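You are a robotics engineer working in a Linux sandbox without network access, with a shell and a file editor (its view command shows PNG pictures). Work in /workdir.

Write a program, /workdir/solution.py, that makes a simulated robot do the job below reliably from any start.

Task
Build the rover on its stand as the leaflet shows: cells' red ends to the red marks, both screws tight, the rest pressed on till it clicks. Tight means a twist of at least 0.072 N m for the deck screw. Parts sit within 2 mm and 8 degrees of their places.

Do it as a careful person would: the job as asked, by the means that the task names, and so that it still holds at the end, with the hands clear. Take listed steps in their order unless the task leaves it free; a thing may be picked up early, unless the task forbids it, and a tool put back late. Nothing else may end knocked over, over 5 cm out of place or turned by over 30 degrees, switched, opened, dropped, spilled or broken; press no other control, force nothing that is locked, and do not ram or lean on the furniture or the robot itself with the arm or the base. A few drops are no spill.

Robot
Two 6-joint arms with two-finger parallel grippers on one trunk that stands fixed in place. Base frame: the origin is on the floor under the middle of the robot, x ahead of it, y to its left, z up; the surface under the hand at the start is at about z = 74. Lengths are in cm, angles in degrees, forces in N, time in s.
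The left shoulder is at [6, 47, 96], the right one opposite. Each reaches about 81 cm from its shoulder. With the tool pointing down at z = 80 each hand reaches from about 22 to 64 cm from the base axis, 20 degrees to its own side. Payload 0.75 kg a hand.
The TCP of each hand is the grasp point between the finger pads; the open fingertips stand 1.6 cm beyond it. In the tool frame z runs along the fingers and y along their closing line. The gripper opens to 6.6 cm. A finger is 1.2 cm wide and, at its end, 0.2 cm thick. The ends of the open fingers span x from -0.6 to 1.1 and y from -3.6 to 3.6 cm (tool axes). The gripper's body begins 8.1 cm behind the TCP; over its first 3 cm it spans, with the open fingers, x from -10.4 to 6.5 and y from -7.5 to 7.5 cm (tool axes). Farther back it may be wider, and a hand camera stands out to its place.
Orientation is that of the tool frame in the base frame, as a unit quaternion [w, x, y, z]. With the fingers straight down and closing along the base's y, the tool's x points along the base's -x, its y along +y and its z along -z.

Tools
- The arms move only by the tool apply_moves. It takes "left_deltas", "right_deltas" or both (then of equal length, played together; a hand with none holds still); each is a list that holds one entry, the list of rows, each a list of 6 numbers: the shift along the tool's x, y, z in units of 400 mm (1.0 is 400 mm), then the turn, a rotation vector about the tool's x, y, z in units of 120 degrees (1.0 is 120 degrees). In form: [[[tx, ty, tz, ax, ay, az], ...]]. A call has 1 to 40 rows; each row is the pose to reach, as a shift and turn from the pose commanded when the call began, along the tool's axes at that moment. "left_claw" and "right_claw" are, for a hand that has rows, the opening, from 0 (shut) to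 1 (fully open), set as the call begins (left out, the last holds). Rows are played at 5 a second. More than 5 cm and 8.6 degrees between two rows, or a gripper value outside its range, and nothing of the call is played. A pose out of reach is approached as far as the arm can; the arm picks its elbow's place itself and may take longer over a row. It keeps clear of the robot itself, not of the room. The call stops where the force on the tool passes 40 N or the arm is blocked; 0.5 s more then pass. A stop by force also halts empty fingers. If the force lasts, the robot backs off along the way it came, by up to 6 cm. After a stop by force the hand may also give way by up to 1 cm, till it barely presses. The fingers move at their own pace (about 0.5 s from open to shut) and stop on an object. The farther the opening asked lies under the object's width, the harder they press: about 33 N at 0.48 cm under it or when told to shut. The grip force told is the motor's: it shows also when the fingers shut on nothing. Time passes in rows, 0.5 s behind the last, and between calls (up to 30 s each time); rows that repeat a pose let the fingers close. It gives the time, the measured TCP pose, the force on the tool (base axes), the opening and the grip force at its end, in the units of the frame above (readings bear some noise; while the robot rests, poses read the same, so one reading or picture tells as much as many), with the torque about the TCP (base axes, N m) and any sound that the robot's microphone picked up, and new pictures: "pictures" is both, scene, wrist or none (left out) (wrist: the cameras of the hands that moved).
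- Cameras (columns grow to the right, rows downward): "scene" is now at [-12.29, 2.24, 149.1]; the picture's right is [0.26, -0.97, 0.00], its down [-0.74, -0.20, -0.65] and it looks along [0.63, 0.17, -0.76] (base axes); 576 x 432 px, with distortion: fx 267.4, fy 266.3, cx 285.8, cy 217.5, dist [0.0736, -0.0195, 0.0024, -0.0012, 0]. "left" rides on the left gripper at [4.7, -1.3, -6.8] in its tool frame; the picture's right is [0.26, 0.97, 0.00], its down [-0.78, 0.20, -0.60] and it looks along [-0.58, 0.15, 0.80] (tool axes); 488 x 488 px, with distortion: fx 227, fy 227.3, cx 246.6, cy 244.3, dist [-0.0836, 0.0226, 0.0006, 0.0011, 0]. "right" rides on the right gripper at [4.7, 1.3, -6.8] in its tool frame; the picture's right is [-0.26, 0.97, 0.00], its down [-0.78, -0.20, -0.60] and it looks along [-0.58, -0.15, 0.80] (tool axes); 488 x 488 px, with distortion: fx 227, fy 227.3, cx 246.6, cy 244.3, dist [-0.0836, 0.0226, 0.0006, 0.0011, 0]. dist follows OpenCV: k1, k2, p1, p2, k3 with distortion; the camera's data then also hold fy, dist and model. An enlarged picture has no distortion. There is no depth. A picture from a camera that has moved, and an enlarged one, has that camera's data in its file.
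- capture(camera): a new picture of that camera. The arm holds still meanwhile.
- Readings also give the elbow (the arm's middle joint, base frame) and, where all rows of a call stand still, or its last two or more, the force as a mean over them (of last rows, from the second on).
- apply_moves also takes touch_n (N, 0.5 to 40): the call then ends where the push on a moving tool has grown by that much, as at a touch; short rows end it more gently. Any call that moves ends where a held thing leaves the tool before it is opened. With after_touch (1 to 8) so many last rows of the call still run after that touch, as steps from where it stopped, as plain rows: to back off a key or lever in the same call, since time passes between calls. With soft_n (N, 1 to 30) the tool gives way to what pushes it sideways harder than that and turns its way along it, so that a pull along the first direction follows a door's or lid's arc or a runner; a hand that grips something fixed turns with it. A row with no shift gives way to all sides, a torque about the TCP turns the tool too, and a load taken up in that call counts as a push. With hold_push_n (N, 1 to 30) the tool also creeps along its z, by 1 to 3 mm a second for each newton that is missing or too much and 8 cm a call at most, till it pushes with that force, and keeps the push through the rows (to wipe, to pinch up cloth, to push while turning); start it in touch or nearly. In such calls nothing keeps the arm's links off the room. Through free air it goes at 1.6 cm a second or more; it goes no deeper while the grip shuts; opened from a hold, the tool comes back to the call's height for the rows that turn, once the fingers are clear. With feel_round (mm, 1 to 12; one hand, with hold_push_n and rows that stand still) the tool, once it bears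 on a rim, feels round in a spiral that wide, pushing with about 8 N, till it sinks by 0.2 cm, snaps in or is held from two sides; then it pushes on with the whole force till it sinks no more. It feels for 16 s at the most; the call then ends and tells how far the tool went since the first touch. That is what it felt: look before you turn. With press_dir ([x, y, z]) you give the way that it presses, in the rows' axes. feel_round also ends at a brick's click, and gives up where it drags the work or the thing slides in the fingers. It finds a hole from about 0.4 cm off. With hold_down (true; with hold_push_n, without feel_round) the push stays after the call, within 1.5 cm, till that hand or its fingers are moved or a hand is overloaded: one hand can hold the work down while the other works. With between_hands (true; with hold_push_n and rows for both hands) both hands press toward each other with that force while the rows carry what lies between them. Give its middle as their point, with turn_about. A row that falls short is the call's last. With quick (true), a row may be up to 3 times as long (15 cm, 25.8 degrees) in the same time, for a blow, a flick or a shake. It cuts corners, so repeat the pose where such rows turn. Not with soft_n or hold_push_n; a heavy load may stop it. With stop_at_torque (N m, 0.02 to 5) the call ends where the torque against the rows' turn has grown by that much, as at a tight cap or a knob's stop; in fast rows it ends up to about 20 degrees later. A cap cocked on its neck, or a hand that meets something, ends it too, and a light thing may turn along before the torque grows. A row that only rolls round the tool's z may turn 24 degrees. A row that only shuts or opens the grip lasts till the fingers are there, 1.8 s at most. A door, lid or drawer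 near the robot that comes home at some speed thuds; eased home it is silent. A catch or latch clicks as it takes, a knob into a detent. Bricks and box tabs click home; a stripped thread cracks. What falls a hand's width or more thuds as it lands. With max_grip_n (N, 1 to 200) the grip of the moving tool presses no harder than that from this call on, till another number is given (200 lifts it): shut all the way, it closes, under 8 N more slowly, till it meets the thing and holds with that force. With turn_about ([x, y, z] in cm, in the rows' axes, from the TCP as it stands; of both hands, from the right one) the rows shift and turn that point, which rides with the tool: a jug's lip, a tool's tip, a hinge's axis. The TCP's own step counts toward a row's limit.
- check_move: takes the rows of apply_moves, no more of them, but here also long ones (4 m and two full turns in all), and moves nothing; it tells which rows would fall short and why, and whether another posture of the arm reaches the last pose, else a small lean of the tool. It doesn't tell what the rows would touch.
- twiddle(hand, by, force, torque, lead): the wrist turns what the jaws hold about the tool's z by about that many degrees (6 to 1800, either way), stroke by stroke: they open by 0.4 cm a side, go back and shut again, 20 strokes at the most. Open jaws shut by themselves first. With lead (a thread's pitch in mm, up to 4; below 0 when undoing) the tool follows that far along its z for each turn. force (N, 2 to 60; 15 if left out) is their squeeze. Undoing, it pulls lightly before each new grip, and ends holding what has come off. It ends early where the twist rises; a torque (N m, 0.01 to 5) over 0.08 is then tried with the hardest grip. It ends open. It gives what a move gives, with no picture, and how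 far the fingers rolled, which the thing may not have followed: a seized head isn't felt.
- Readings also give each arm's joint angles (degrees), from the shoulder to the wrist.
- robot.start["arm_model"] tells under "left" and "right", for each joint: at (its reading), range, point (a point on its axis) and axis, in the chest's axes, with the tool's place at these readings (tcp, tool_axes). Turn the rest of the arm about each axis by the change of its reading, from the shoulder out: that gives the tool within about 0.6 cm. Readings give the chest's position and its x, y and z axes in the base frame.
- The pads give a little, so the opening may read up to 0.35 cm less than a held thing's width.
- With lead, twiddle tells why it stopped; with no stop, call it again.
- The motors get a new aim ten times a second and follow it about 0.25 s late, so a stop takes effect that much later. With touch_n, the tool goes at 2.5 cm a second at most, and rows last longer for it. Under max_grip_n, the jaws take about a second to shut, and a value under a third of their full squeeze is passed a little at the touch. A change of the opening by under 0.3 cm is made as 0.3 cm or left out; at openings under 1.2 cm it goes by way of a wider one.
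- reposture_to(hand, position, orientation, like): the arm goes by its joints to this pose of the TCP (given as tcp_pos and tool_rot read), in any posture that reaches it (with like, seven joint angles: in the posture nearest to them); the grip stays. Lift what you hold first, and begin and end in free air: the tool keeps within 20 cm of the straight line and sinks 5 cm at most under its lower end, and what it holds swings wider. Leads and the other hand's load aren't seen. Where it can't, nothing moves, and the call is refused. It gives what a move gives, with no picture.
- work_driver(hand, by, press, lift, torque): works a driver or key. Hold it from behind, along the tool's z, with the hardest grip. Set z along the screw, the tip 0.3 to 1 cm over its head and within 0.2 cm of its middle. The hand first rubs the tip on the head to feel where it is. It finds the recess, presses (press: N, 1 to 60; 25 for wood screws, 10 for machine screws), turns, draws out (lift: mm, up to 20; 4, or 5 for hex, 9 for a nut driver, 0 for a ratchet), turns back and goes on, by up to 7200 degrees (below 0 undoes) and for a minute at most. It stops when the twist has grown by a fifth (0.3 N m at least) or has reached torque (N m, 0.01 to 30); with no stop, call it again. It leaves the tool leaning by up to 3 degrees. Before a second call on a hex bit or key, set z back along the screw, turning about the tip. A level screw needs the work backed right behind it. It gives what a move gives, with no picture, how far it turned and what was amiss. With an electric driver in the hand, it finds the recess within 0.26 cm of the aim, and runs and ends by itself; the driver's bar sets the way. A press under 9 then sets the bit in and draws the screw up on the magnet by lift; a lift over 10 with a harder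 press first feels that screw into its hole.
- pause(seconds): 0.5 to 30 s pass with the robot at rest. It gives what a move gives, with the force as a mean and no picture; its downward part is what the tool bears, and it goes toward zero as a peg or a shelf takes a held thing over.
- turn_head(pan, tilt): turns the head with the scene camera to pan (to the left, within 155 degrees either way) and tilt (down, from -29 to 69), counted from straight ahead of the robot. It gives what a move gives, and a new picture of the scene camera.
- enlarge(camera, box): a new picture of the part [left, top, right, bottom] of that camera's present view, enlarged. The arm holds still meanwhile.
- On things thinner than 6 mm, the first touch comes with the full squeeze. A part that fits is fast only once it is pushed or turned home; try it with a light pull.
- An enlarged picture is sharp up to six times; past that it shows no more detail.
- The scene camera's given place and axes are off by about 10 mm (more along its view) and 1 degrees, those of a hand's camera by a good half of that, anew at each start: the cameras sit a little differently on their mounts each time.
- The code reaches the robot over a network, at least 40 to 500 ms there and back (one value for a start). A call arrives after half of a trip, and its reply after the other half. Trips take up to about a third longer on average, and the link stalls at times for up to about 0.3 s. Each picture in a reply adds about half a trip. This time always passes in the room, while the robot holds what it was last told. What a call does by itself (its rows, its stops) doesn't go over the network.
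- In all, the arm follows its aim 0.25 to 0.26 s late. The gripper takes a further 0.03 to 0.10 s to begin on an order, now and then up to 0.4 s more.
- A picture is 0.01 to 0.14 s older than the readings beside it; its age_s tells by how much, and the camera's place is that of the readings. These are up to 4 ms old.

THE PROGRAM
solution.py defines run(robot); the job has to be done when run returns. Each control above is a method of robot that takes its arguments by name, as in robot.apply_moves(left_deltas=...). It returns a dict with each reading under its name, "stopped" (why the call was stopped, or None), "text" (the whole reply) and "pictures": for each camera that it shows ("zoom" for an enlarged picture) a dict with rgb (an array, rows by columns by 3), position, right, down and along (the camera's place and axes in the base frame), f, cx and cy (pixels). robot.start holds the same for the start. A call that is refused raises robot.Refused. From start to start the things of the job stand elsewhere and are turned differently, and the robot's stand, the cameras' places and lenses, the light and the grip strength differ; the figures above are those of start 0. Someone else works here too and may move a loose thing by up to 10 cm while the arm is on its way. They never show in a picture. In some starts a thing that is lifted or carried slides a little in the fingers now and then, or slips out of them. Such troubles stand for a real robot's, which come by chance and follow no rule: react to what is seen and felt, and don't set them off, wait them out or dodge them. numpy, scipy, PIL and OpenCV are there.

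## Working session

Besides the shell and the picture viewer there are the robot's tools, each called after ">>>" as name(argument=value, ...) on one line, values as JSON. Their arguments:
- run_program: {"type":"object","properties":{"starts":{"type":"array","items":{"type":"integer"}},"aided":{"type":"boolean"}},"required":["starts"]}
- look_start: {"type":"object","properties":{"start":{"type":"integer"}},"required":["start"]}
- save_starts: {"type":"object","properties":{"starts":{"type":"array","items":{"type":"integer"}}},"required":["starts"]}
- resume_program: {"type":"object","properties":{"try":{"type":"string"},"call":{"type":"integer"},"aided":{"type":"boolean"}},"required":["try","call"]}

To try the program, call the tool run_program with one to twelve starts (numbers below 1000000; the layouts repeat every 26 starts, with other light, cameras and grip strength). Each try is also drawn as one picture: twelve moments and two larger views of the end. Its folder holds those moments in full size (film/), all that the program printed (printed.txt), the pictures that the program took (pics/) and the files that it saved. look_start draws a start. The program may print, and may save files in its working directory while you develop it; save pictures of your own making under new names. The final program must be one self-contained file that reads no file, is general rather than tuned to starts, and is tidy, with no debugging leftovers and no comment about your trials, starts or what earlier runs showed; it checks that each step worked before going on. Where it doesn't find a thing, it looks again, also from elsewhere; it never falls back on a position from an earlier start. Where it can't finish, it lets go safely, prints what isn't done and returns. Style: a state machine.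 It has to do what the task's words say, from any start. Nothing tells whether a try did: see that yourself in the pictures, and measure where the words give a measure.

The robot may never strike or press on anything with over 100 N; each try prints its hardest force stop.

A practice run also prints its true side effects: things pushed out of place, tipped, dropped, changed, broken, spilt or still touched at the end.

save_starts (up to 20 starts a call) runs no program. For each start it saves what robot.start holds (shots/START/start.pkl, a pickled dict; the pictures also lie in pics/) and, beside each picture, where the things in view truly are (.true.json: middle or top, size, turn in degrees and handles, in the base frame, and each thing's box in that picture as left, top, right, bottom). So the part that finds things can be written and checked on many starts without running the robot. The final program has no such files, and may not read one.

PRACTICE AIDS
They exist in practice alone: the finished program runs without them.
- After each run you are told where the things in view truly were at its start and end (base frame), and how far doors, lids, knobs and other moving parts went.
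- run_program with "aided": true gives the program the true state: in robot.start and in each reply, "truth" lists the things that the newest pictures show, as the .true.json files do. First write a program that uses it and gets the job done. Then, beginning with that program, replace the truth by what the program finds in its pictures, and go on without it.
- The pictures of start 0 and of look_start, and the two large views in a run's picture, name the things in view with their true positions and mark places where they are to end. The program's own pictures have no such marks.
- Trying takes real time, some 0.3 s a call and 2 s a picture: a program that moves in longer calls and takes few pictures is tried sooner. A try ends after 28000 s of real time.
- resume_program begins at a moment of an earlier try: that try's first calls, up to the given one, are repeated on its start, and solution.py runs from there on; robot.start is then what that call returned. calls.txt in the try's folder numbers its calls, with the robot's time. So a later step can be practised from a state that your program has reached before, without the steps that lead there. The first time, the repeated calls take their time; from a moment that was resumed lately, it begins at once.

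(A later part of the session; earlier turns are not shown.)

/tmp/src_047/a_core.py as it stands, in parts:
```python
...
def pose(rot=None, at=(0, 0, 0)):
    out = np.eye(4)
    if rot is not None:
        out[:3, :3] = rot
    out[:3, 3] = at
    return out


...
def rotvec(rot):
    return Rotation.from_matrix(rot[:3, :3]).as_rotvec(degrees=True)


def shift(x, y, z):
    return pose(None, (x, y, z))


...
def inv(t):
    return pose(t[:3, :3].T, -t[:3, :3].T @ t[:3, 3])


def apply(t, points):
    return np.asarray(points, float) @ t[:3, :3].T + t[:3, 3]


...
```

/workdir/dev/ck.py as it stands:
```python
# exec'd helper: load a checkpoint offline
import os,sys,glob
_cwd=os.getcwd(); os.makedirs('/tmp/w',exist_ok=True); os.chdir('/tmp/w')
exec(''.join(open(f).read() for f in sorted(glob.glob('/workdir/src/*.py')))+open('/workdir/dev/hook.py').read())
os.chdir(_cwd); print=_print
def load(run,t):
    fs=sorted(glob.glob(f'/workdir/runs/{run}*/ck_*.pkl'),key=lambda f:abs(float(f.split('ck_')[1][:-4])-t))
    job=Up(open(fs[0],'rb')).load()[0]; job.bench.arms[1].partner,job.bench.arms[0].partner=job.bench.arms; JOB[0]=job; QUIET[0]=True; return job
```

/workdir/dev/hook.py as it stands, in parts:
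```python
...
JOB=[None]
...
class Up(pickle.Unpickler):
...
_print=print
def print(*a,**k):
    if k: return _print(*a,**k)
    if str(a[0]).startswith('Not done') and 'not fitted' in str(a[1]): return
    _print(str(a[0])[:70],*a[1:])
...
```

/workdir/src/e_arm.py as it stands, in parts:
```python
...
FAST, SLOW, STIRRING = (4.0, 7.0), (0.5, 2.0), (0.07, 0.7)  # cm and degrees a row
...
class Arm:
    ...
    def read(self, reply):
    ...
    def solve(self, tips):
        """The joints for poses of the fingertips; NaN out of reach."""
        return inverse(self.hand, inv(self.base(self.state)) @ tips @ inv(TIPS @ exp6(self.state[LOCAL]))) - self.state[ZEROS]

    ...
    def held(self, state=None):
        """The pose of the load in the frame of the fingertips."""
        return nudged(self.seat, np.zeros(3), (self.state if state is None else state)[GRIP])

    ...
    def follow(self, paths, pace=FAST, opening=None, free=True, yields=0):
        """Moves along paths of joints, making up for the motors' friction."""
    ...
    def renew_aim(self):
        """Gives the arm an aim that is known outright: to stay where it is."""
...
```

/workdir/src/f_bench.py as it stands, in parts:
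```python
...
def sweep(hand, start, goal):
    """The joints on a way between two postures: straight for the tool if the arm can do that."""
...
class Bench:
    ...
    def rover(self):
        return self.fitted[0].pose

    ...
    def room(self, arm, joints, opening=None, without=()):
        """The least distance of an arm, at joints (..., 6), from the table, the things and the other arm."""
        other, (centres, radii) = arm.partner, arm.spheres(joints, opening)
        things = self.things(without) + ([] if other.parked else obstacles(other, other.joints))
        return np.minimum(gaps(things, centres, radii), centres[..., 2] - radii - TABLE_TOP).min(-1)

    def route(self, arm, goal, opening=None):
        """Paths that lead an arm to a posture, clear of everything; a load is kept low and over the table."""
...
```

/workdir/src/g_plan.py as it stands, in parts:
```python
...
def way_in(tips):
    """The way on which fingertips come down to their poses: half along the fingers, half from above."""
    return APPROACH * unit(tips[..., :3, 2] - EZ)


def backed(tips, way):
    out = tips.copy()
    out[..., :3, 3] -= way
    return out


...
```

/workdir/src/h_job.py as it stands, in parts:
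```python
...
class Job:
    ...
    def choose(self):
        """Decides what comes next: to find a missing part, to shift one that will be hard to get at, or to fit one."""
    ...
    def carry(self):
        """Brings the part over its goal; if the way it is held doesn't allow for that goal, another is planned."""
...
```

```bash
cd /workdir; cat dev/tq.sh; cat dev/o.py | head -40; ls runs/052_start14 | head -20; sed -n 350,372p runs/052_start14/calls.txt | cut -c1-220; dev/tq.sh 052_start14 238 258
```

```text
#!/bin/bash
# tq.sh RUN a b : hand | aim-joints | joints, force
sed -n "$2,$3p" /workdir/runs/$1*/torque.txt | awk -v n=$2 '{printf "%d h%s |", n++, $1; for(i=2;i<=7;i++) printf " %.1f", $i-$(i+6); printf " |"; for(i=8;i<=13;i++) printf " %.1f",$i; printf " | %.0f %.0f %.0f\n",$14,$15,$16}'
# o.py RUN size cols n1 n2 a-b ... : sheet of overlay pictures
import sys,glob,cv2,numpy as np
d=sorted(glob.glob(f'/workdir/runs/{sys.argv[1]}*'))[0]; size,cols=int(sys.argv[2]),int(sys.argv[3]); ns=[]
for a in sys.argv[4:]:
    p=[int(x) for x in a.split('-')]; ns+=list(range(p[0],p[-1]+1))
ims=[cv2.imread(f'{d}/o/{n:04d}.jpg') for n in ns]; ims=[cv2.resize(i,(size,size),interpolation=cv2.INTER_AREA) for i in ims if i is not None]
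ims+=[ims[0]*0]*(-len(ims)%cols); cv2.imwrite('/workdir/v/a.png',np.vstack([np.hstack(ims[k:k+cols]) for k in range(0,len(ims),cols)]))
calls.txt
ck_162.2.pkl
ck_254.4.pkl
ck_350.8.pkl
ck_430.9.pkl
ck_497.0.pkl
ck_610.5.pkl
ck_718.3.pkl
ck_763.0.pkl
ck_804.1.pkl
ck_866.3.pkl
ck_875.3.pkl
ck_888.9.pkl
ck_906.2.pkl
ck_916.6.pkl
ck_924.9.pkl
ck_933.3.pkl
ck_957.9.pkl
ck_962.9.pkl
film
350 796.9 s apply_moves
351 799.0 s apply_moves
352 800.1 s apply_moves
353 801.6 s apply_moves
354 804.1 s apply_moves
355 804.3 s enlarge
356 810.7 s apply_moves
357 810.9 s enlarge
358 813.4 s apply_moves
359 813.6 s enlarge
360 816.0 s apply_moves
361 817.7 s apply_moves
362 820.2 s apply_moves
363 821.7 s apply_moves
364 824.2 s apply_moves
365 824.4 s enlarge
366 829.7 s apply_moves
367 829.9 s enlarge
368 832.3 s apply_moves
369 832.5 s enlarge
370 833.2 s enlarge
371 835.3 s enlarge
372 838.1 s reposture_to
238 h0 | 0.2 -0.4 -0.6 -0.1 0.1 0.2 | 48.1 54.7 50.7 2.1 75.9 136.9 | -11 13 1
239 h0 | 0.2 -0.5 -0.1 -0.2 -0.3 0.1 | 48.1 54.8 50.2 2.1 75.7 137.0 | -3 3 2
240 h0 | 0.2 -3.2 -0.0 -0.2 0.0 0.1 | 48.1 54.8 50.9 2.1 75.7 137.0 | 13 -14 -5
241 h0 | 0.2 -3.1 -0.1 -0.2 -0.5 0.1 | 48.1 54.7 50.1 2.0 76.3 137.1 | -0 1 -3
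242 h0 | 0.1 -0.4 -0.2 -0.2 -0.0 0.1 | 48.1 54.7 51.2 2.0 75.2 136.7 | 2 -3 3
243 h0 | 0.1 -0.8 -0.1 -0.1 -0.4 0.1 | 48.1 55.7 50.4 2.0 75.0 137.1 | -11 14 1
244 h0 | 0.0 -1.8 -0.2 0.1 -0.0 -0.1 | 48.1 55.7 50.4 1.9 74.9 137.1 | 0 0 -1
245 h0 | 0.0 -1.8 -0.2 0.1 -0.0 -0.1 | 48.1 55.7 50.3 1.9 74.9 137.1 | 1 -1 -0
246 h0 | 0.1 -2.9 -0.8 0.0 0.4 -0.2 | 48.1 52.7 48.2 2.0 79.7 136.9 | 2 -3 -5
247 h0 | -0.2 -1.8 0.2 -0.0 -0.4 0.1 | 18.7 11.4 133.0 -0.7 26.1 15.4 | 7 -3 -6
248 h0 | -0.2 0.0 -0.5 0.0 -0.2 -0.4 | 17.8 17.0 132.3 -0.9 21.1 13.3 | -6 2 4
249 h0 | 0.0 0.2 -0.5 -0.0 -0.5 0.0 | 17.8 19.6 132.0 -1.6 18.9 13.9 | -6 2 4
250 h0 | -0.1 0.0 0.1 0.6 -0.3 -0.5 | 17.8 19.8 132.1 -1.8 18.6 14.1 | 1 -1 3
251 h0 | -0.1 -0.0 0.1 0.6 -0.3 -0.5 | 17.8 19.9 132.1 -1.8 18.6 14.1 | 0 0 7
252 h0 | -0.1 -0.0 0.1 0.6 -0.3 -0.5 | 17.8 19.9 132.1 -1.8 18.6 14.1 | 0 -0 6
253 h0 | 0.0 -1.8 -0.6 0.5 0.1 -0.6 | 17.7 15.2 132.0 -0.9 23.4 13.1 | -1 0 -7
254 h0 | 0.2 0.8 0.6 -0.1 -0.9 0.4 | 44.1 36.5 82.0 13.0 53.4 -51.6 | 1 1 18
255 h0 | 0.2 1.2 0.5 -0.2 -0.5 0.2 | 45.3 36.5 82.0 9.3 53.2 -48.0 | -7 8 18
256 h0 | 0.2 0.6 -0.5 -0.2 0.2 0.0 | 46.3 37.5 79.7 6.1 56.0 -44.8 | -8 8 8
257 h0 | -0.2 2.0 0.2 0.2 -0.6 -0.2 | 55.2 34.6 88.7 5.0 47.6 -35.9 | -4 6 25
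258 h0 | -0.6 -1.5 0.6 -0.1 -0.2 0.1 | 55.1 33.6 92.7 6.1 40.7 -37.4 | 4 -10 4
```

```bash
cd /workdir; cat > dev/t50.py <<'E'
exec(open('/workdir/dev/ck.py').read())
job=load('052_start14',804); b=job.bench; arm=b.arms[0]
np.set_printoptions(precision=1,suppress=True,linewidth=200)
print(arm.joints, arm.opening, b.room(arm,arm.joints))
st=job.choose(); plan=job.plan
tips=plan.part.pose@plan.pick
goal=arm.solve(backed(tips,way_in(tips))); print(goal, plan.opening)
paths=b.route(arm,goal,max(plan.opening,arm.opening))
for p in paths:
    print('path',len(p))
    r=b.room(arm,p,max(plan.opening,arm.opening)); T=arm.tips(p)
    for k in range(0,len(p),max(1,len(p)//14)): print(p[k], apply(inv(b.rover),T[k,:3,3]), round(r[k],2))
E
python3 dev/t50.py; python3 dev/o.py 052_start14 450 3 114-119; ls runs/052_start14/film
```

```text
[ 48.1  52.7  48.2   2.   79.7 136.9] 2.3 1.5259970253332829
[ 18.7  11.5 133.2  -0.9  26.   15.8] 3.38
path 31
[ 48.1  52.7  48.2   2.   79.7 136.9] [ 0.2 -4.   5.1] 1.35
[ 47.6  51.5  50.1   2.   78.5 134.9] [-0.3 -3.7  5.2] 1.71
[ 47.2  50.4  52.    1.9  77.4 132.9] [-0.7 -3.5  5.4] 1.73
[ 46.7  49.4  53.7   1.9  76.4 130.9] [-1.2 -3.3  5.5] 1.81
[ 46.2  48.4  55.3   1.8  75.4 128.9] [-1.7 -3.1  5.7] 1.91
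[ 45.7  47.4  56.9   1.8  74.4 126.9] [-2.2 -2.9  5.8] 2.05
[ 45.3  46.5  58.4   1.7  73.4 124.9] [-2.6 -2.7  6. ] 2.21
[ 44.8  45.6  59.8   1.7  72.5 122.9] [-3.1 -2.5  6.1] 2.47
[ 44.3  44.8  61.2   1.6  71.7 120.8] [-3.6 -2.3  6.2] 2.83
[ 43.8  43.9  62.5   1.6  70.8 118.8] [-4.1 -2.1  6.4] 3.0
[ 43.3  43.1  63.8   1.5  70.  116.8] [-4.6 -1.8  6.5] 3.0
[ 42.8  42.3  65.    1.5  69.2 114.8] [-5.  -1.6  6.7] 3.0
[ 42.3  41.6  66.2   1.4  68.5 112.7] [-5.5 -1.4  6.8] 3.0
[ 41.8  40.8  67.3   1.4  67.7 110.7] [-6.  -1.2  6.9] 3.0
[ 41.3  40.1  68.4   1.3  67.  108.7] [-6.5 -1.   7.1] 3.0
[ 40.8  39.4  69.4   1.3  66.3 106.6] [-6.9 -0.8  7.2] 3.0
path 82
[ 40.8  39.4  69.4   1.3  66.3 106.6] [-6.9 -0.8  7.2] 3.0
[ 40.   36.5  75.4   1.1  62.9 101.6] [-8.5 -1.4  6.9] 3.0
[39.1 33.9 80.9  0.9 59.7 96.6] [-10.1  -2.    6.5] 3.0
[38.3 31.5 85.9  0.7 56.8 91.5] [-11.6  -2.6   6.2] 3.0
[37.3 29.3 90.7  0.5 54.  86.3] [-13.2  -3.1   5.9] 3.0
[36.3 27.2 95.1  0.3 51.3 81.1] [-14.8  -3.7   5.5] 3.0
[35.3 25.3 99.4  0.1 48.8 75.9] [-16.4  -4.3   5.2] 3.0
[ 34.1  23.4 103.4  -0.1  46.3  70.6] [-17.9  -4.9   4.8] 3.0
[ 32.9  21.7 107.3  -0.3  43.9  65.2] [-19.5  -5.5   4.5] 3.0
[ 31.6  20.1 110.9  -0.5  41.6  59.7] [-21.1  -6.1   4.1] 3.0
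[ 30.2  18.6 114.5  -0.7  39.3  54.1] [-22.7  -6.7   3.8] 3.0
[ 28.7  17.2 117.8  -0.9  37.1  48.4] [-24.2  -7.2   3.5] 3.0
[ 27.1  15.9 121.1  -1.   34.9  42.6] [-25.8  -7.8   3.1] 3.0
[ 25.3  14.7 124.2  -1.1  32.7  36.5] [-27.4  -8.4   2.8] 3.0
[ 23.4  13.5 127.1  -1.1  30.6  30.3] [-29.   -9.    2.4] 3.0
[ 21.4  12.5 130.   -1.1  28.5  23.9] [-30.5  -9.6   2.1] 3.0
[ 19.2  11.7 132.6  -0.9  26.4  17.2] [-32.1 -10.1   1.7] 2.83
00_0s.png
01_28s.png
02_73s.png
03_98s.png
04_152s.png
05_203s.png
06_291s.png
07_366s.png
08_556s.png
09_698s.png
10_915s.png
11_968s.png
```

View /workdir/v/a.png

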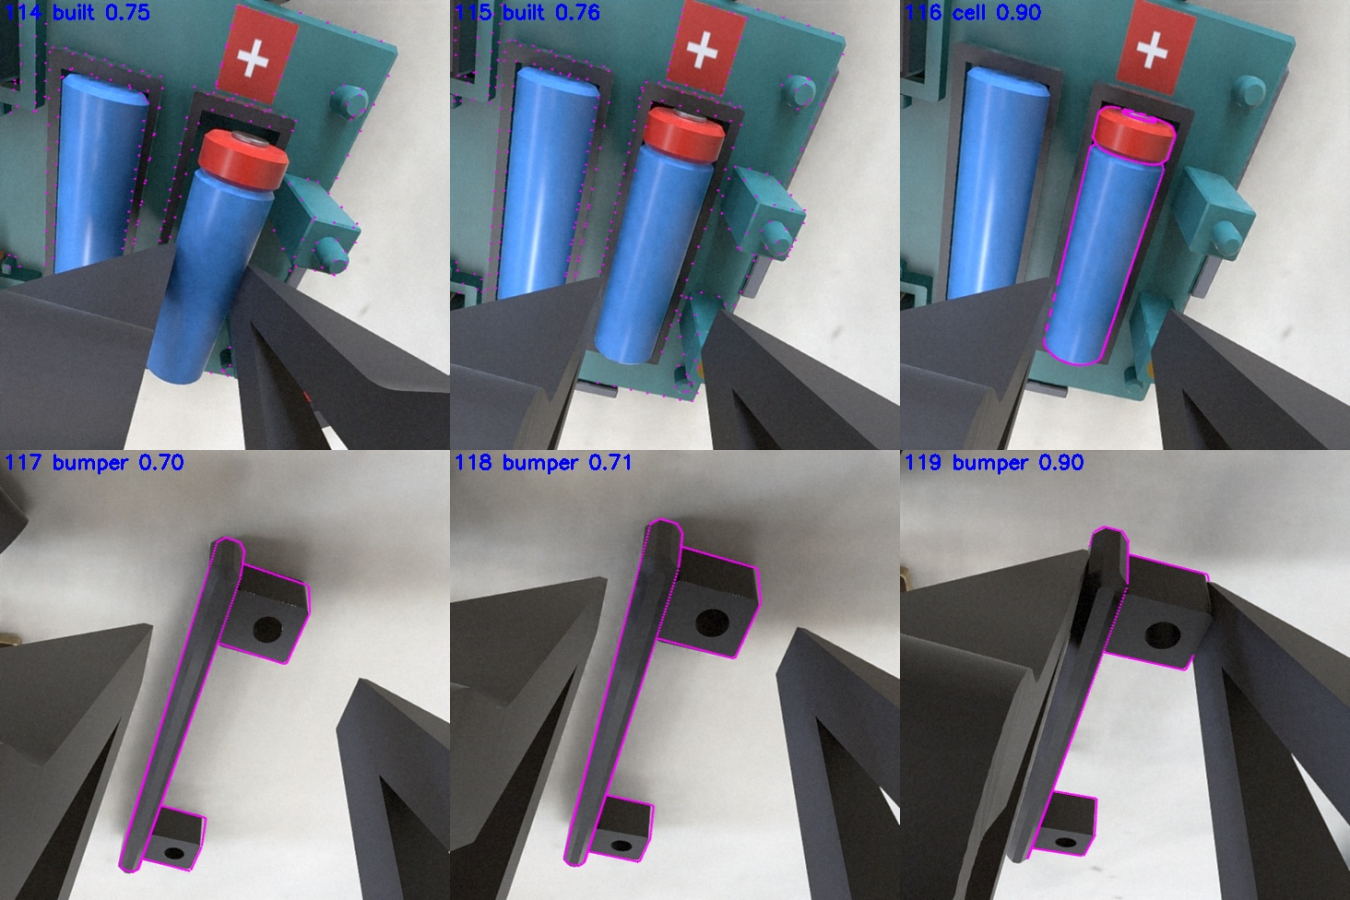

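```bash
cd /workdir; ls runs/052_start14 | grep -v ck_; ls runs/052_start14/pics | sed -n 1,400p | grep -v json | tail -45 | tr '\n' ' '; python3 - <<'E'
import cv2,glob,numpy as np
d='/workdir/runs/052_start14/'
ims=[cv2.imread(d+'film/09_698s.png'),cv2.imread(d+'film/10_915s.png')]
print([i.shape for i in ims])
cv2.imwrite('/workdir/v/b.png',np.hstack(ims))
E
python3 dev/o.py 052_start14 450 3 120-125
```

```text
calls.txt
film
film.png
notes.txt
o
pics
printed.txt
solution.py
torque.txt
321_zoom.png 324_zoom.png 331_zoom.png 353_zoom.png 355_zoom.png 360_zoom.png 364_zoom.png 365_zoom.png 367_zoom.png 376_zoom.png 378_zoom.png 380_zoom.png 386_zoom.png 388_zoom.png 389_zoom.png 391_zoom.png 400_zoom.png 402_zoom.png 404_zoom.png 411_zoom.png 413_zoom.png 415_zoom.png 416_zoom.png 417_zoom.png 419_zoom.png 421_zoom.png 422_zoom.png 423_zoom.png 434_zoom.png 437_zoom.png 439_zoom.png 441_zoom.png 444_zoom.png 447_zoom.png 449_zoom.png 451_zoom.png 458_zoom.png 461_zoom.png 463_zoom.png 466_zoom.png 468_zoom.png 471_zoom.png 474_zoom.png 476_zoom.png 482_zoom.png [(400, 640, 3), (400, 640, 3)]
```

View /workdir/v/b.png

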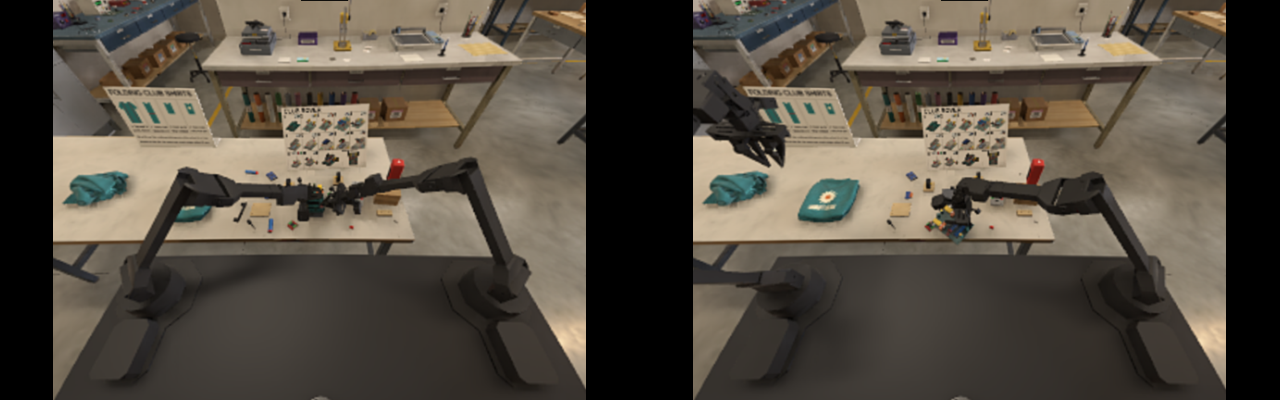

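```bash
cd /workdir; cp solution.py /tmp/sol_052.py; cat > solution.py <<'E'
def run(robot):
    r = robot.capture(camera="scene")
    t = r.get("truth")
    for x in (t if isinstance(t, list) else t.get("things", t)):
        s = str(x)
        if "chassis" in s or "bumper" in s or "stand" in s:
            print(s[:300])
E
```

```text
(no output)
```

>>> resume_program(try="052_start14", call=365, aided=true)

```text
start 14: the program ran to its end; ended at 825 s after 1 calls; force stops 0; side effects: rover bumper is still touched; picture: runs/053_start14/film.png
truly, at the start (base frame, cm): gear motor middle [45.3, 13.4, 75.1], turned 172.0 degrees; gear motor middle [34.9, -2.5, 75.1], turned 143.0 degrees; battery cell middle [34.4, 21.2, 74.9], turned -176.0 degrees; battery cell middle [67.1, 35.8, 74.9], turned -99.0 degrees; rover deck middle [52.1, -17.2, 76.0], turned -98.0 degrees; motor clip middle [54.4, 38.2, 74.6], turned 135.0 degrees; motor clip middle [64.7, 16.7, 74.6], turned -149.0 degrees; front bumper middle [41.9, 35.8, 74.8], turned -8.0 degrees; deck screw middle [36.8, -32.1, 74.3], turned -173.0 degrees; rover controller middle [64.7, 25.2, 74.8], turned 129.0 degrees; motor shield middle [34.8, 12.0, 74.9], turned 139.0 degrees; sonar sensor middle [51.6, 24.6, 74.7], turned -178.0 degrees; lamp dome middle [52.7, -4.3, 74.6], turned -47.0 degrees; lamp dome middle [65.2, 5.7, 74.6], turned 78.0 degrees; rover antenna middle [34.9, 29.1, 74.8], turned -137.0 degrees; rover wheel middle [57.0, 15.3, 77.0], turned 180.0 degrees
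truly, at the end (base frame, cm): gear motor middle [51.3, 8.3, 77.9], turned -179.0 degrees; gear motor middle [51.4, -0.2, 77.9], turned -180.0 degrees; battery cell middle [46.3, 4.0, 77.7], turned 90.0 degrees; battery cell middle [43.3, 3.9, 77.7], turned -90.0 degrees; rover deck middle [52.1, -17.2, 76.0], turned -98.0 degrees; motor clip middle [49.6, 0.4, 78.2], turned 91.0 degrees; motor clip middle [49.6, 7.6, 78.2], turned 91.0 degrees; front bumper middle [41.9, 36.0, 77.3], turned -8.0 degrees; deck screw middle [36.8, -32.1, 74.3], turned -173.0 degrees; rover controller middle [64.7, 25.2, 74.8], turned 129.0 degrees; motor shield middle [34.8, 12.0, 74.9], turned 139.0 degrees; sonar sensor middle [51.6, 24.6, 74.7], turned -178.0 degrees; lamp dome middle [52.7, -4.3, 74.6], turned -47.0 degrees; lamp dome middle [33.8, -12.9, 74.6], turned -18.0 degrees; rover antenna middle [34.9, 29.1, 74.8], turned -137.0 degrees; rover wheel middle [57.0, 15.3, 77.0], turned 180.0 degrees
{'name': 'front bumper', 'centre': [41.9, 36.0, 77.3], 'size': [10.8, 2.3, 1.6], 'yaw': -8.0, 'tilt': 0, 'foot_top_z': [76.5, 78.1]}
```

```bash
cd /workdir; cp /tmp/sol_052.py solution.py; grep -n "bumper" runs/052_start14/notes.txt | head -12 | cut -c1-250; cat > dev/t50.py <<'E'
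exec(open('/workdir/dev/ck.py').read())
job=load('052_start14',804); b=job.bench; arm=b.arms[0]
np.set_printoptions(precision=1,suppress=True,linewidth=200)
st=job.choose(); plan=job.plan; part=plan.part
print(b.rover[:3,3], rotvec(b.rover))
arm.joints=np.array([17.7,15.2,132.0,-0.9,23.4,13.1]); arm.opening=2.2
arm.carry(part, inv(plan.grasp)); b.loose.remove(part)
goal=np.array([44.1,36.5,82.0,13.0,53.4,-51.6])
seat=job.todo[0]
g2=arm.solve(backed(plan.goal@inv(arm.held()), b.rover[:3,:3]@seat.way*(seat.stroke+1.5))); print(g2)
for rep in range(3):
  paths=b.route(arm,g2,2.2)
  for p in paths:
    print('path',len(p))
    r=b.room(arm,p,2.2); T=arm.tips(p)
    for k in range(0,len(p),max(1,len(p)//8)):
        P=apply(inv(b.rover)@T[k]@arm.held(),part.shape.hull); print(p[k], apply(inv(b.rover),T[k,:3,3]), P.min(0),P.max(0), round(r[k],2))
  print()
E
python3 dev/t50.py
```

```text
17:   #15 bumper 0.86 sh0.98 [ 0.    0.1  -0.12  2.28  1.59  1.68] n37 r2.5 0.2s
18:   #16 bumper 0.88 sh0.99 [  0.01   0.05  -0.22   2.69  -2.16 173.37] n108 r2.5 0.2s
203:choose t804 w476 bumper
204:pick t804 w477 bumper left cost 2.0 direct True bumper tilt 10>10 w2.28 at [40. 34. 75.]
205:   #117 bumper 0.70 sh1.00 [ 0.59  0.07 -0.13  3.74 -1.51 -1.84] n1 r0.8 0.1s
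206:   #118 bumper 0.71 sh1.00 [ 0.01 -0.02  0.01  2.32 -0.95  0.07] n1 r0.8 0.1s
207:carry t824 w483 bumper
208:   #119 bumper 0.90 sh0.63 [-0.08 -0.03  0.11 -0.32  0.08 -0.37] n7 r1.3 0.1s
209:   #120 bumper 0.73 sh0.64 [ 0.01  0.2  -0.35 -1.63  2.41  0.3 ] n7 r1.3 0.3s
210:   #121 bumper 0.73 sh0.63 [ 0.01  0.21 -0.35 -1.62  2.38  0.3 ] n25 r1.3 0.4s
211:   #122 bumper 0.75 sh0.63 [-0.05 -0.01  0.21 -2.73  0.4  -0.56] n7 r1.2 0.1s
212:   #123 bumper 0.75 sh0.63 [-0.05 -0.01  0.21 -2.72  0.4  -0.56] n25 r1.2 0.3s
[45.2  2.5 76.8] [ -0.   -0.  -90.4]
[ 44.   37.6  82.2  12.7  53.6 -51.3]
path 72
[ 17.7  15.2 132.   -0.9  23.4  13.1] [-32.7  -9.4   0.1] [-33.9 -10.5  -0.4] [-30.2   0.1   1.2] 2.41
[ 23.   15.4 128.    0.1  27.5   7.6] [-29.2  -9.1   1.1] [-30.3 -10.3   0.6] [-25.1   0.    2.2] 2.29
[ 27.5  16.2 123.3   1.5  31.6   0.9] [-25.6  -8.8   2.1] [-26.7 -10.1   1.5] [-20.   -0.1   3.2] 3.0
[ 31.4  17.6 117.9   3.2  35.9  -6.6] [-22.   -8.4   3.1] [-23.1  -9.8   2.4] [-15.2  -0.5   4.2] 3.0
[ 34.8  19.6 111.8   5.   40.2 -14.8] [-18.4  -8.1   4.1] [-19.4  -9.5   3.4] [-10.5  -1.2   5.2] 3.0
[ 37.7  22.2 105.    6.9  44.8 -23.5] [-14.8  -7.8   5.1] [-15.7  -9.2   4.4] [-6.  -2.1  6.2] 3.0
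[ 40.1  25.3  97.3   8.7  49.7 -32.6] [-11.2  -7.5   6.1] [-12.   -8.8   5.4] [-1.8 -3.2  7.2] 1.91
[ 42.3  29.1  88.6  10.5  55.1 -41.8] [-7.6 -7.1  7. ] [-8.4 -8.4  6.5] [ 2.2 -4.5  8.2] 2.47
path 8
[ 44.   33.1  79.7  12.   60.4 -50.1] [-4.4 -6.8  7.9] [-5.4 -8.   7.4] [ 5.4 -5.7  9.1] 3.0
[ 44.   33.7  80.1  12.1  59.4 -50.2] [-4.4 -6.8  7.2] [-5.4 -8.   6.7] [ 5.4 -5.7  8.3] 2.74
[ 44.   34.3  80.6  12.2  58.4 -50.4] [-4.4 -6.8  6.5] [-5.4 -8.   6. ] [ 5.4 -5.7  7.6] 2.15
[ 44.   34.9  81.   12.3  57.4 -50.6] [-4.4 -6.8  5.8] [-5.4 -8.   5.3] [ 5.4 -5.7  6.9] 1.51
[ 44.   35.6  81.3  12.4  56.4 -50.8] [-4.4 -6.8  5.1] [-5.4 -8.   4.6] [ 5.4 -5.7  6.2] 1.33
[ 44.   36.2  81.6  12.5  55.4 -51. ] [-4.4 -6.8  4.3] [-5.4 -8.   3.9] [ 5.4 -5.7  5.5] 1.0
[ 44.   36.9  81.9  12.6  54.5 -51.1] [-4.4 -6.8  3.6] [-5.4 -8.   3.2] [ 5.4 -5.7  4.8] 0.63
[ 44.   37.6  82.2  12.7  53.6 -51.3] [-4.4 -6.8  2.9] [-5.4 -8.   2.4] [ 5.4 -5.7  4.1] 0.62

path 72
[ 17.7  15.2 132.   -0.9  23.4  13.1] [-32.7  -9.4   0.1] [-33.9 -10.5  -0.4] [-30.2   0.1   1.2] 2.41
[ 23.   15.4 128.    0.1  27.5   7.6] [-29.2  -9.1   1.1] [-30.3 -10.3   0.6] [-25.1   0.    2.2] 2.29
[ 27.5  16.2 123.3   1.5  31.6   0.9] [-25.6  -8.8   2.1] [-26.7 -10.1   1.5] [-20.   -0.1   3.2] 3.0
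[ 31.4  17.6 117.9   3.2  35.9  -6.6] [-22.   -8.4   3.1] [-23.1  -9.8   2.4] [-15.2  -0.5   4.2] 3.0
[ 34.8  19.6 111.8   5.   40.2 -14.8] [-18.4  -8.1   4.1] [-19.4  -9.5   3.4] [-10.5  -1.2   5.2] 3.0
[ 37.7  22.2 105.    6.9  44.8 -23.5] [-14.8  -7.8   5.1] [-15.7  -9.2   4.4] [-6.  -2.1  6.2] 3.0
[ 40.1  25.3  97.3   8.7  49.7 -32.6] [-11.2  -7.5   6.1] [-12.   -8.8   5.4] [-1.8 -3.2  7.2] 1.91
[ 42.3  29.1  88.6  10.5  55.1 -41.8] [-7.6 -7.1  7. ] [-8.4 -8.4  6.5] [ 2.2 -4.5  8.2] 2.47
path 8
[ 44.   33.1  79.7  12.   60.4 -50.1] [-4.4 -6.8  7.9] [-5.4 -8.   7.4] [ 5.4 -5.7  9.1] 3.0
[ 44.   33.7  80.1  12.1  59.4 -50.2] [-4.4 -6.8  7.2] [-5.4 -8.   6.7] [ 5.4 -5.7  8.3] 2.74
[ 44.   34.3  80.6  12.2  58.4 -50.4] [-4.4 -6.8  6.5] [-5.4 -8.   6. ] [ 5.4 -5.7  7.6] 2.15
[ 44.   34.9  81.   12.3  57.4 -50.6] [-4.4 -6.8  5.8] [-5.4 -8.   5.3] [ 5.4 -5.7  6.9] 1.51
[ 44.   35.6  81.3  12.4  56.4 -50.8] [-4.4 -6.8  5.1] [-5.4 -8.   4.6] [ 5.4 -5.7  6.2] 1.33
[ 44.   36.2  81.6  12.5  55.4 -51. ] [-4.4 -6.8  4.3] [-5.4 -8.   3.9] [ 5.4 -5.7  5.5] 1.0
[ 44.   36.9  81.9  12.6  54.5 -51.1] [-4.4 -6.8  3.6] [-5.4 -8.   3.2] [ 5.4 -5.7  4.8] 0.63
[ 44.   37.6  82.2  12.7  53.6 -51.3] [-4.4 -6.8  2.9] [-5.4 -8.   2.4] [ 5.4 -5.7  4.1] 0.62

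path 72
[ 17.7  15.2 132.   -0.9  23.4  13.1] [-32.7  -9.4   0.1] [-33.9 -10.5  -0.4] [-30.2   0.1   1.2] 2.41
[ 23.   15.4 128.    0.1  27.5   7.6] [-29.2  -9.1   1.1] [-30.3 -10.3   0.6] [-25.1   0.    2.2] 2.29
[ 27.5  16.2 123.3   1.5  31.6   0.9] [-25.6  -8.8   2.1] [-26.7 -10.1   1.5] [-20.   -0.1   3.2] 3.0
[ 31.4  17.6 117.9   3.2  35.9  -6.6] [-22.   -8.4   3.1] [-23.1  -9.8   2.4] [-15.2  -0.5   4.2] 3.0
[ 34.8  19.6 111.8   5.   40.2 -14.8] [-18.4  -8.1   4.1] [-19.4  -9.5   3.4] [-10.5  -1.2   5.2] 3.0
[ 37.7  22.2 105.    6.9  44.8 -23.5] [-14.8  -7.8   5.1] [-15.7  -9.2   4.4] [-6.  -2.1  6.2] 3.0
[ 40.1  25.3  97.3   8.7  49.7 -32.6] [-11.2  -7.5   6.1] [-12.   -8.8   5.4] [-1.8 -3.2  7.2] 1.91
[ 42.3  29.1  88.6  10.5  55.1 -41.8] [-7.6 -7.1  7. ] [-8.4 -8.4  6.5] [ 2.2 -4.5  8.2] 2.47
path 8
[ 44.   33.1  79.7  12.   60.4 -50.1] [-4.4 -6.8  7.9] [-5.4 -8.   7.4] [ 5.4 -5.7  9.1] 3.0
[ 44.   33.7  80.1  12.1  59.4 -50.2] [-4.4 -6.8  7.2] [-5.4 -8.   6.7] [ 5.4 -5.7  8.3] 2.74
[ 44.   34.3  80.6  12.2  58.4 -50.4] [-4.4 -6.8  6.5] [-5.4 -8.   6. ] [ 5.4 -5.7  7.6] 2.15
[ 44.   34.9  81.   12.3  57.4 -50.6] [-4.4 -6.8  5.8] [-5.4 -8.   5.3] [ 5.4 -5.7  6.9] 1.51
[ 44.   35.6  81.3  12.4  56.4 -50.8] [-4.4 -6.8  5.1] [-5.4 -8.   4.6] [ 5.4 -5.7  6.2] 1.33
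[ 44.   36.2  81.6  12.5  55.4 -51. ] [-4.4 -6.8  4.3] [-5.4 -8.   3.9] [ 5.4 -5.7  5.5] 1.0
[ 44.   36.9  81.9  12.6  54.5 -51.1] [-4.4 -6.8  3.6] [-5.4 -8.   3.2] [ 5.4 -5.7  4.8] 0.63
[ 44.   37.6  82.2  12.7  53.6 -51.3] [-4.4 -6.8  2.9] [-5.4 -8.   2.4] [ 5.4 -5.7  4.1] 0.62
```

View /workdir/v/a.png

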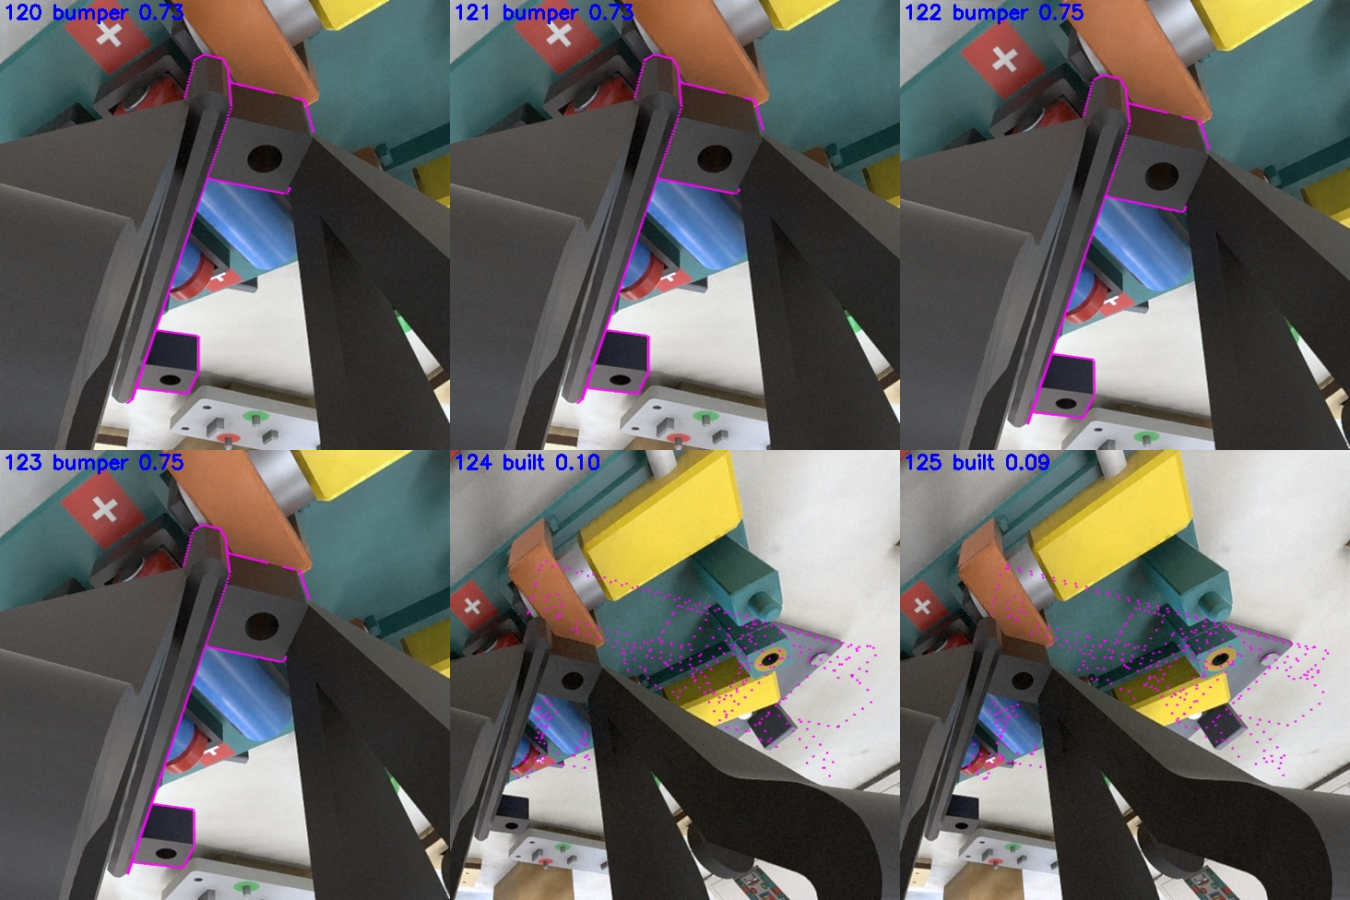

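```bash
cd /workdir; cat dev/mk.sh; grep -n "def run\|class Up\|ck_" dev/hook.py; cat > dev/e50.py <<'E'

def run(robot):
    import glob
    job = Up(open('/workdir/runs/052_start14/ck_804.1.pkl', 'rb')).load()[0]
    b = job.bench; b.arms[1].partner, b.arms[0].partner = b.arms
    job.robot = b.robot = robot
    for a in b.arms: a.robot = a.camera.robot = robot
    JOB[0] = job; QUIET[0] = True
    job.choose(); plan = job.plan; part = plan.part; arm = b.arms[0]
    for a in b.arms: a.read(robot.start)
    arm.renew_aim()
    arm.carry(part, inv(plan.grasp)); b.loose.remove(part)
    seat = job.todo[0]
    end = backed(plan.goal @ inv(arm.held()), b.rover[:3, :3] @ seat.way * (seat.stroke + 1.5))
    via = arm.solve(shift(0, 0, 5 + UP) @ end)
    paths = [sweep('left', arm.joints, via), sweep('left', via, arm.solve(end))]
    _print('room', b.room(arm, paths[0]).min(), arm.joints)
    arm.follow(paths, PACE)
    r = robot.capture(camera='left')
    _print([ (x['name'], x['centre'], x['yaw']) for x in r['truth'] if x['name'] in ('gear motor', 'battery cell')])
UP, PACE = 0, FAST
E
dev/mk.sh hook e50
```

```text
#!/bin/bash
# mk.sh [dev files...] -> solution.py
cd /workdir; cat src/*.py $(for f in "$@"; do echo dev/$f.py; done) > solution.py; python3 -c "import ast;ast.parse(open('solution.py').read())" && wc -l solution.py
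73:class Up(pickle.Unpickler):
76:    with open(f'ck_{NOW[0]:.1f}.pkl','wb') as f: Pk(f).dump((job,CALLS[0],NOW[0],[a.reading for a in job.bench.arms]))
84:    fs=sorted(glob.glob(f'/workdir/runs/*_start{start_number()}*/ck_*.pkl'),key=lambda f:abs(float(f.split('ck_')[1][:-4])-robot.start['time_s']))
96:def run(robot):
3079 solution.py
```

>>> resume_program(try="052_start14", call=365, aided=true)

```text
start 14: the program ran to its end; ended at 832 s after 3 calls; force stops 0; side effects: rover bumper is still touched; picture: runs/054_start14/film.png
truly, at the start (base frame, cm): gear motor middle [45.3, 13.4, 75.1], turned 172.0 degrees; gear motor middle [34.9, -2.5, 75.1], turned 143.0 degrees; battery cell middle [34.4, 21.2, 74.9], turned -176.0 degrees; battery cell middle [67.1, 35.8, 74.9], turned -99.0 degrees; rover deck middle [52.1, -17.2, 76.0], turned -98.0 degrees; motor clip middle [54.4, 38.2, 74.6], turned 135.0 degrees; motor clip middle [64.7, 16.7, 74.6], turned -149.0 degrees; front bumper middle [41.9, 35.8, 74.8], turned -8.0 degrees; deck screw middle [36.8, -32.1, 74.3], turned -173.0 degrees; rover controller middle [64.7, 25.2, 74.8], turned 129.0 degrees; motor shield middle [34.8, 12.0, 74.9], turned 139.0 degrees; sonar sensor middle [51.6, 24.6, 74.7], turned -178.0 degrees; lamp dome middle [52.7, -4.3, 74.6], turned -47.0 degrees; lamp dome middle [65.2, 5.7, 74.6], turned 78.0 degrees; rover antenna middle [34.9, 29.1, 74.8], turned -137.0 degrees; rover wheel middle [57.0, 15.3, 77.0], turned 180.0 degrees
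truly, at the end (base frame, cm): gear motor middle [41.4, 11.6, 78.3], turned -129.0 degrees; gear motor middle [48.1, 6.2, 78.3], turned -129.0 degrees; battery cell middle [41.6, 5.0, 78.1], turned 141.0 degrees; battery cell middle [39.7, 2.7, 78.1], turned -39.0 degrees; rover deck middle [52.1, -17.2, 76.0], turned -98.0 degrees; motor clip middle [46.4, 5.2, 78.6], turned 141.0 degrees; motor clip middle [40.9, 9.8, 78.6], turned 141.0 degrees; front bumper middle [40.7, 3.7, 81.4], turned -90.0 degrees; deck screw middle [36.8, -32.1, 74.3], turned -173.0 degrees; motor shield middle [34.8, 12.0, 74.9], turned 139.0 degrees; sonar sensor middle [51.6, 24.6, 74.7], turned -178.0 degrees; lamp dome middle [52.7, -4.3, 74.6], turned -47.0 degrees; lamp dome middle [33.8, -12.9, 74.6], turned -18.0 degrees; rover antenna middle [34.9, 29.1, 74.8], turned -137.0 degrees; rover wheel middle [61.3, -8.5, 77.0], turned 178.0 degrees; rover chassis middle [42.4, 6.1, 78.5], turned -39.0 degrees
room 1.855390818167367 [ 17.6   15.2  131.86  -0.5   23.47  12.61]
[('gear motor', [41.4, 11.6, 78.3], -129.0), ('gear motor', [48.1, 6.2, 78.3], -129.0), ('battery cell', [41.6, 5.0, 78.1], 141.0), ('battery cell', [39.7, 2.7, 78.1], -39.0)]
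```

```bash
cd /workdir; sed -i 's/^UP, PACE = .*/UP, PACE = 0, (1.2, 2.5)/' dev/e50.py; dev/mk.sh hook e50; grep -n "hull" src/b_geom.py src/c_shapes.py | head; grep -n '"bumper"' src/c_shapes.py | head -3 | cut -c1-400
```

```text
3079 solution.py
src/b_geom.py:79:            hull = ConvexHull(points)
src/b_geom.py:80:            self.planes.append(np.unique(hull.equations.round(6) + 0.0, axis=0))
src/b_geom.py:81:            face, corner = np.nonzero(hull.neighbors > np.arange(len(hull.neighbors))[:, None])
src/b_geom.py:82:            pair = hull.equations[np.c_[face, hull.neighbors[face, corner]], :3]
src/b_geom.py:85:            ends.append(start + hull.simplices[face[:, None], (corner[:, None] + [1, 2]) % 3][real])
src/b_geom.py:91:    def hull(self):
159:          "bumper": bumper_solids(), "deck": deck_solids(),
184:         "bumper": ("black", [-EZ], [(0, 0.2, 1), -EY, EY]), "deck": ("grey", [-EZ], []),
197:       "green dome": 1, "bumper": 1, "antenna": 1, "screw": 2}
```

>>> resume_program(try="052_start14", call=365, aided=true)

```text
start 14: the program ran to its end; ended at 838 s after 4 calls; force stops 0; side effects: rover bumper is still touched; picture: runs/055_start14/film.png
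truly, at the start (base frame, cm): gear motor middle [45.3, 13.4, 75.1], turned 172.0 degrees; gear motor middle [34.9, -2.5, 75.1], turned 143.0 degrees; battery cell middle [34.4, 21.2, 74.9], turned -176.0 degrees; battery cell middle [67.1, 35.8, 74.9], turned -99.0 degrees; rover deck middle [52.1, -17.2, 76.0], turned -98.0 degrees; motor clip middle [54.4, 38.2, 74.6], turned 135.0 degrees; motor clip middle [64.7, 16.7, 74.6], turned -149.0 degrees; front bumper middle [41.9, 35.8, 74.8], turned -8.0 degrees; deck screw middle [36.8, -32.1, 74.3], turned -173.0 degrees; rover controller middle [64.7, 25.2, 74.8], turned 129.0 degrees; motor shield middle [34.8, 12.0, 74.9], turned 139.0 degrees; sonar sensor middle [51.6, 24.6, 74.7], turned -178.0 degrees; lamp dome middle [52.7, -4.3, 74.6], turned -47.0 degrees; lamp dome middle [65.2, 5.7, 74.6], turned 78.0 degrees; rover antenna middle [34.9, 29.1, 74.8], turned -137.0 degrees; rover wheel middle [57.0, 15.3, 77.0], turned 180.0 degrees
truly, at the end (base frame, cm): gear motor middle [51.3, 8.3, 77.9], turned -179.0 degrees; gear motor middle [51.4, -0.2, 77.9], turned -180.0 degrees; battery cell middle [46.3, 4.0, 77.7], turned 90.0 degrees; battery cell middle [43.3, 3.9, 77.7], turned -90.0 degrees; rover deck middle [52.1, -17.2, 76.0], turned -98.0 degrees; motor clip middle [49.6, 0.4, 78.2], turned 91.0 degrees; motor clip middle [49.6, 7.6, 78.2], turned 91.0 degrees; front bumper middle [40.5, 4.1, 79.2], turned -90.0 degrees; deck screw middle [36.8, -32.1, 74.3], turned -173.0 degrees; motor shield middle [34.8, 12.0, 74.9], turned 139.0 degrees; sonar sensor middle [51.6, 24.6, 74.7], turned -178.0 degrees; lamp dome middle [52.7, -4.3, 74.6], turned -47.0 degrees; lamp dome middle [33.8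, -12.9, 74.6], turned -18.0 degrees; rover antenna middle [34.9, 29.1, 74.8], turned -137.0 degrees; rover wheel middle [61.3, -8.5, 77.0], turned 178.0 degrees; rover chassis middle [47.7, 4.0, 78.1], turned -90.0 degrees
room 1.8567022934620543 [ 17.59  15.19 131.86  -0.51  23.38  12.6 ]
[('gear motor', [51.3, 8.3, 77.9], -179.0), ('gear motor', [51.4, -0.2, 77.9], -180.0), ('battery cell', [46.3, 4.0, 77.7], 90.0), ('battery cell', [43.3, 3.9, 77.7], -90.0)]
```

```bash
cd /workdir; sed -i 's/^UP, PACE = .*/UP, PACE = 1, FAST/' dev/e50.py; dev/mk.sh hook e50; sed -n 88,100p src/b_geom.py
```

```text
3079 solution.py
        self.ends, self.normals, self.sharp = np.vstack(ends), np.vstack(normals), np.concatenate(sharp)

    def hull(self):
        """A few dozen points that are spread over the shape's edges."""
        a, b = self.points[self.ends[:, 0]], self.points[self.ends[:, 1]]
        points = np.vstack([a + (b - a) * share for share in np.linspace(0, 1, 9)])
        chosen, far = [], np.linalg.norm(points - self.centre, axis=1)
        for _ in range(48):
            chosen.append(points[far.argmax()])
            far = np.minimum(far, np.linalg.norm(points - chosen[-1], axis=1))
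        return np.array(chosen)
```

>>> resume_program(try="052_start14", call=365, aided=true)

```text
start 14: the program ran to its end; ended at 832 s after 3 calls; force stops 0; side effects: rover bumper is still touched; picture: runs/056_start14/film.png
truly, at the start (base frame, cm): gear motor middle [45.3, 13.4, 75.1], turned 172.0 degrees; gear motor middle [34.9, -2.5, 75.1], turned 143.0 degrees; battery cell middle [34.4, 21.2, 74.9], turned -176.0 degrees; battery cell middle [67.1, 35.8, 74.9], turned -99.0 degrees; rover deck middle [52.1, -17.2, 76.0], turned -98.0 degrees; motor clip middle [54.4, 38.2, 74.6], turned 135.0 degrees; motor clip middle [64.7, 16.7, 74.6], turned -149.0 degrees; front bumper middle [41.9, 35.8, 74.8], turned -8.0 degrees; deck screw middle [36.8, -32.1, 74.3], turned -173.0 degrees; rover controller middle [64.7, 25.2, 74.8], turned 129.0 degrees; motor shield middle [34.8, 12.0, 74.9], turned 139.0 degrees; sonar sensor middle [51.6, 24.6, 74.7], turned -178.0 degrees; lamp dome middle [52.7, -4.3, 74.6], turned -47.0 degrees; lamp dome middle [65.2, 5.7, 74.6], turned 78.0 degrees; rover antenna middle [34.9, 29.1, 74.8], turned -137.0 degrees; rover wheel middle [57.0, 15.3, 77.0], turned 180.0 degrees
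truly, at the end (base frame, cm): gear motor middle [51.3, 8.3, 77.9], turned -179.0 degrees; gear motor middle [51.4, -0.2, 77.9], turned -180.0 degrees; battery cell middle [46.3, 4.0, 77.7], turned 91.0 degrees; battery cell middle [43.3, 3.9, 77.7], turned -89.0 degrees; rover deck middle [52.1, -17.2, 76.0], turned -98.0 degrees; motor clip middle [49.6, 0.4, 78.2], turned 91.0 degrees; motor clip middle [49.5, 7.6, 78.2], turned 91.0 degrees; front bumper middle [40.5, 4.1, 79.1], turned -90.0 degrees; deck screw middle [36.8, -32.1, 74.3], turned -173.0 degrees; motor shield middle [34.8, 12.0, 74.9], turned 139.0 degrees; sonar sensor middle [51.6, 24.6, 74.7], turned -178.0 degrees; lamp dome middle [52.7, -4.3, 74.6], turned -47.0 degrees; lamp dome middle [33.8, -12.9, 74.6], turned -18.0 degrees; rover antenna middle [34.9, 29.1, 74.8], turned -137.0 degrees; rover wheel middle [61.3, -8.5, 77.0], turned 178.0 degrees; rover chassis middle [47.7, 4.0, 78.1], turned -89.0 degrees
room 2.1736683275284467 [ 17.6   15.2  131.85  -0.58  23.46  12.62]
[('gear motor', [51.3, 8.3, 77.9], -179.0), ('gear motor', [51.4, -0.2, 77.9], -180.0), ('battery cell', [46.3, 4.0, 77.7], 91.0), ('battery cell', [43.3, 3.9, 77.7], -89.0)]
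```

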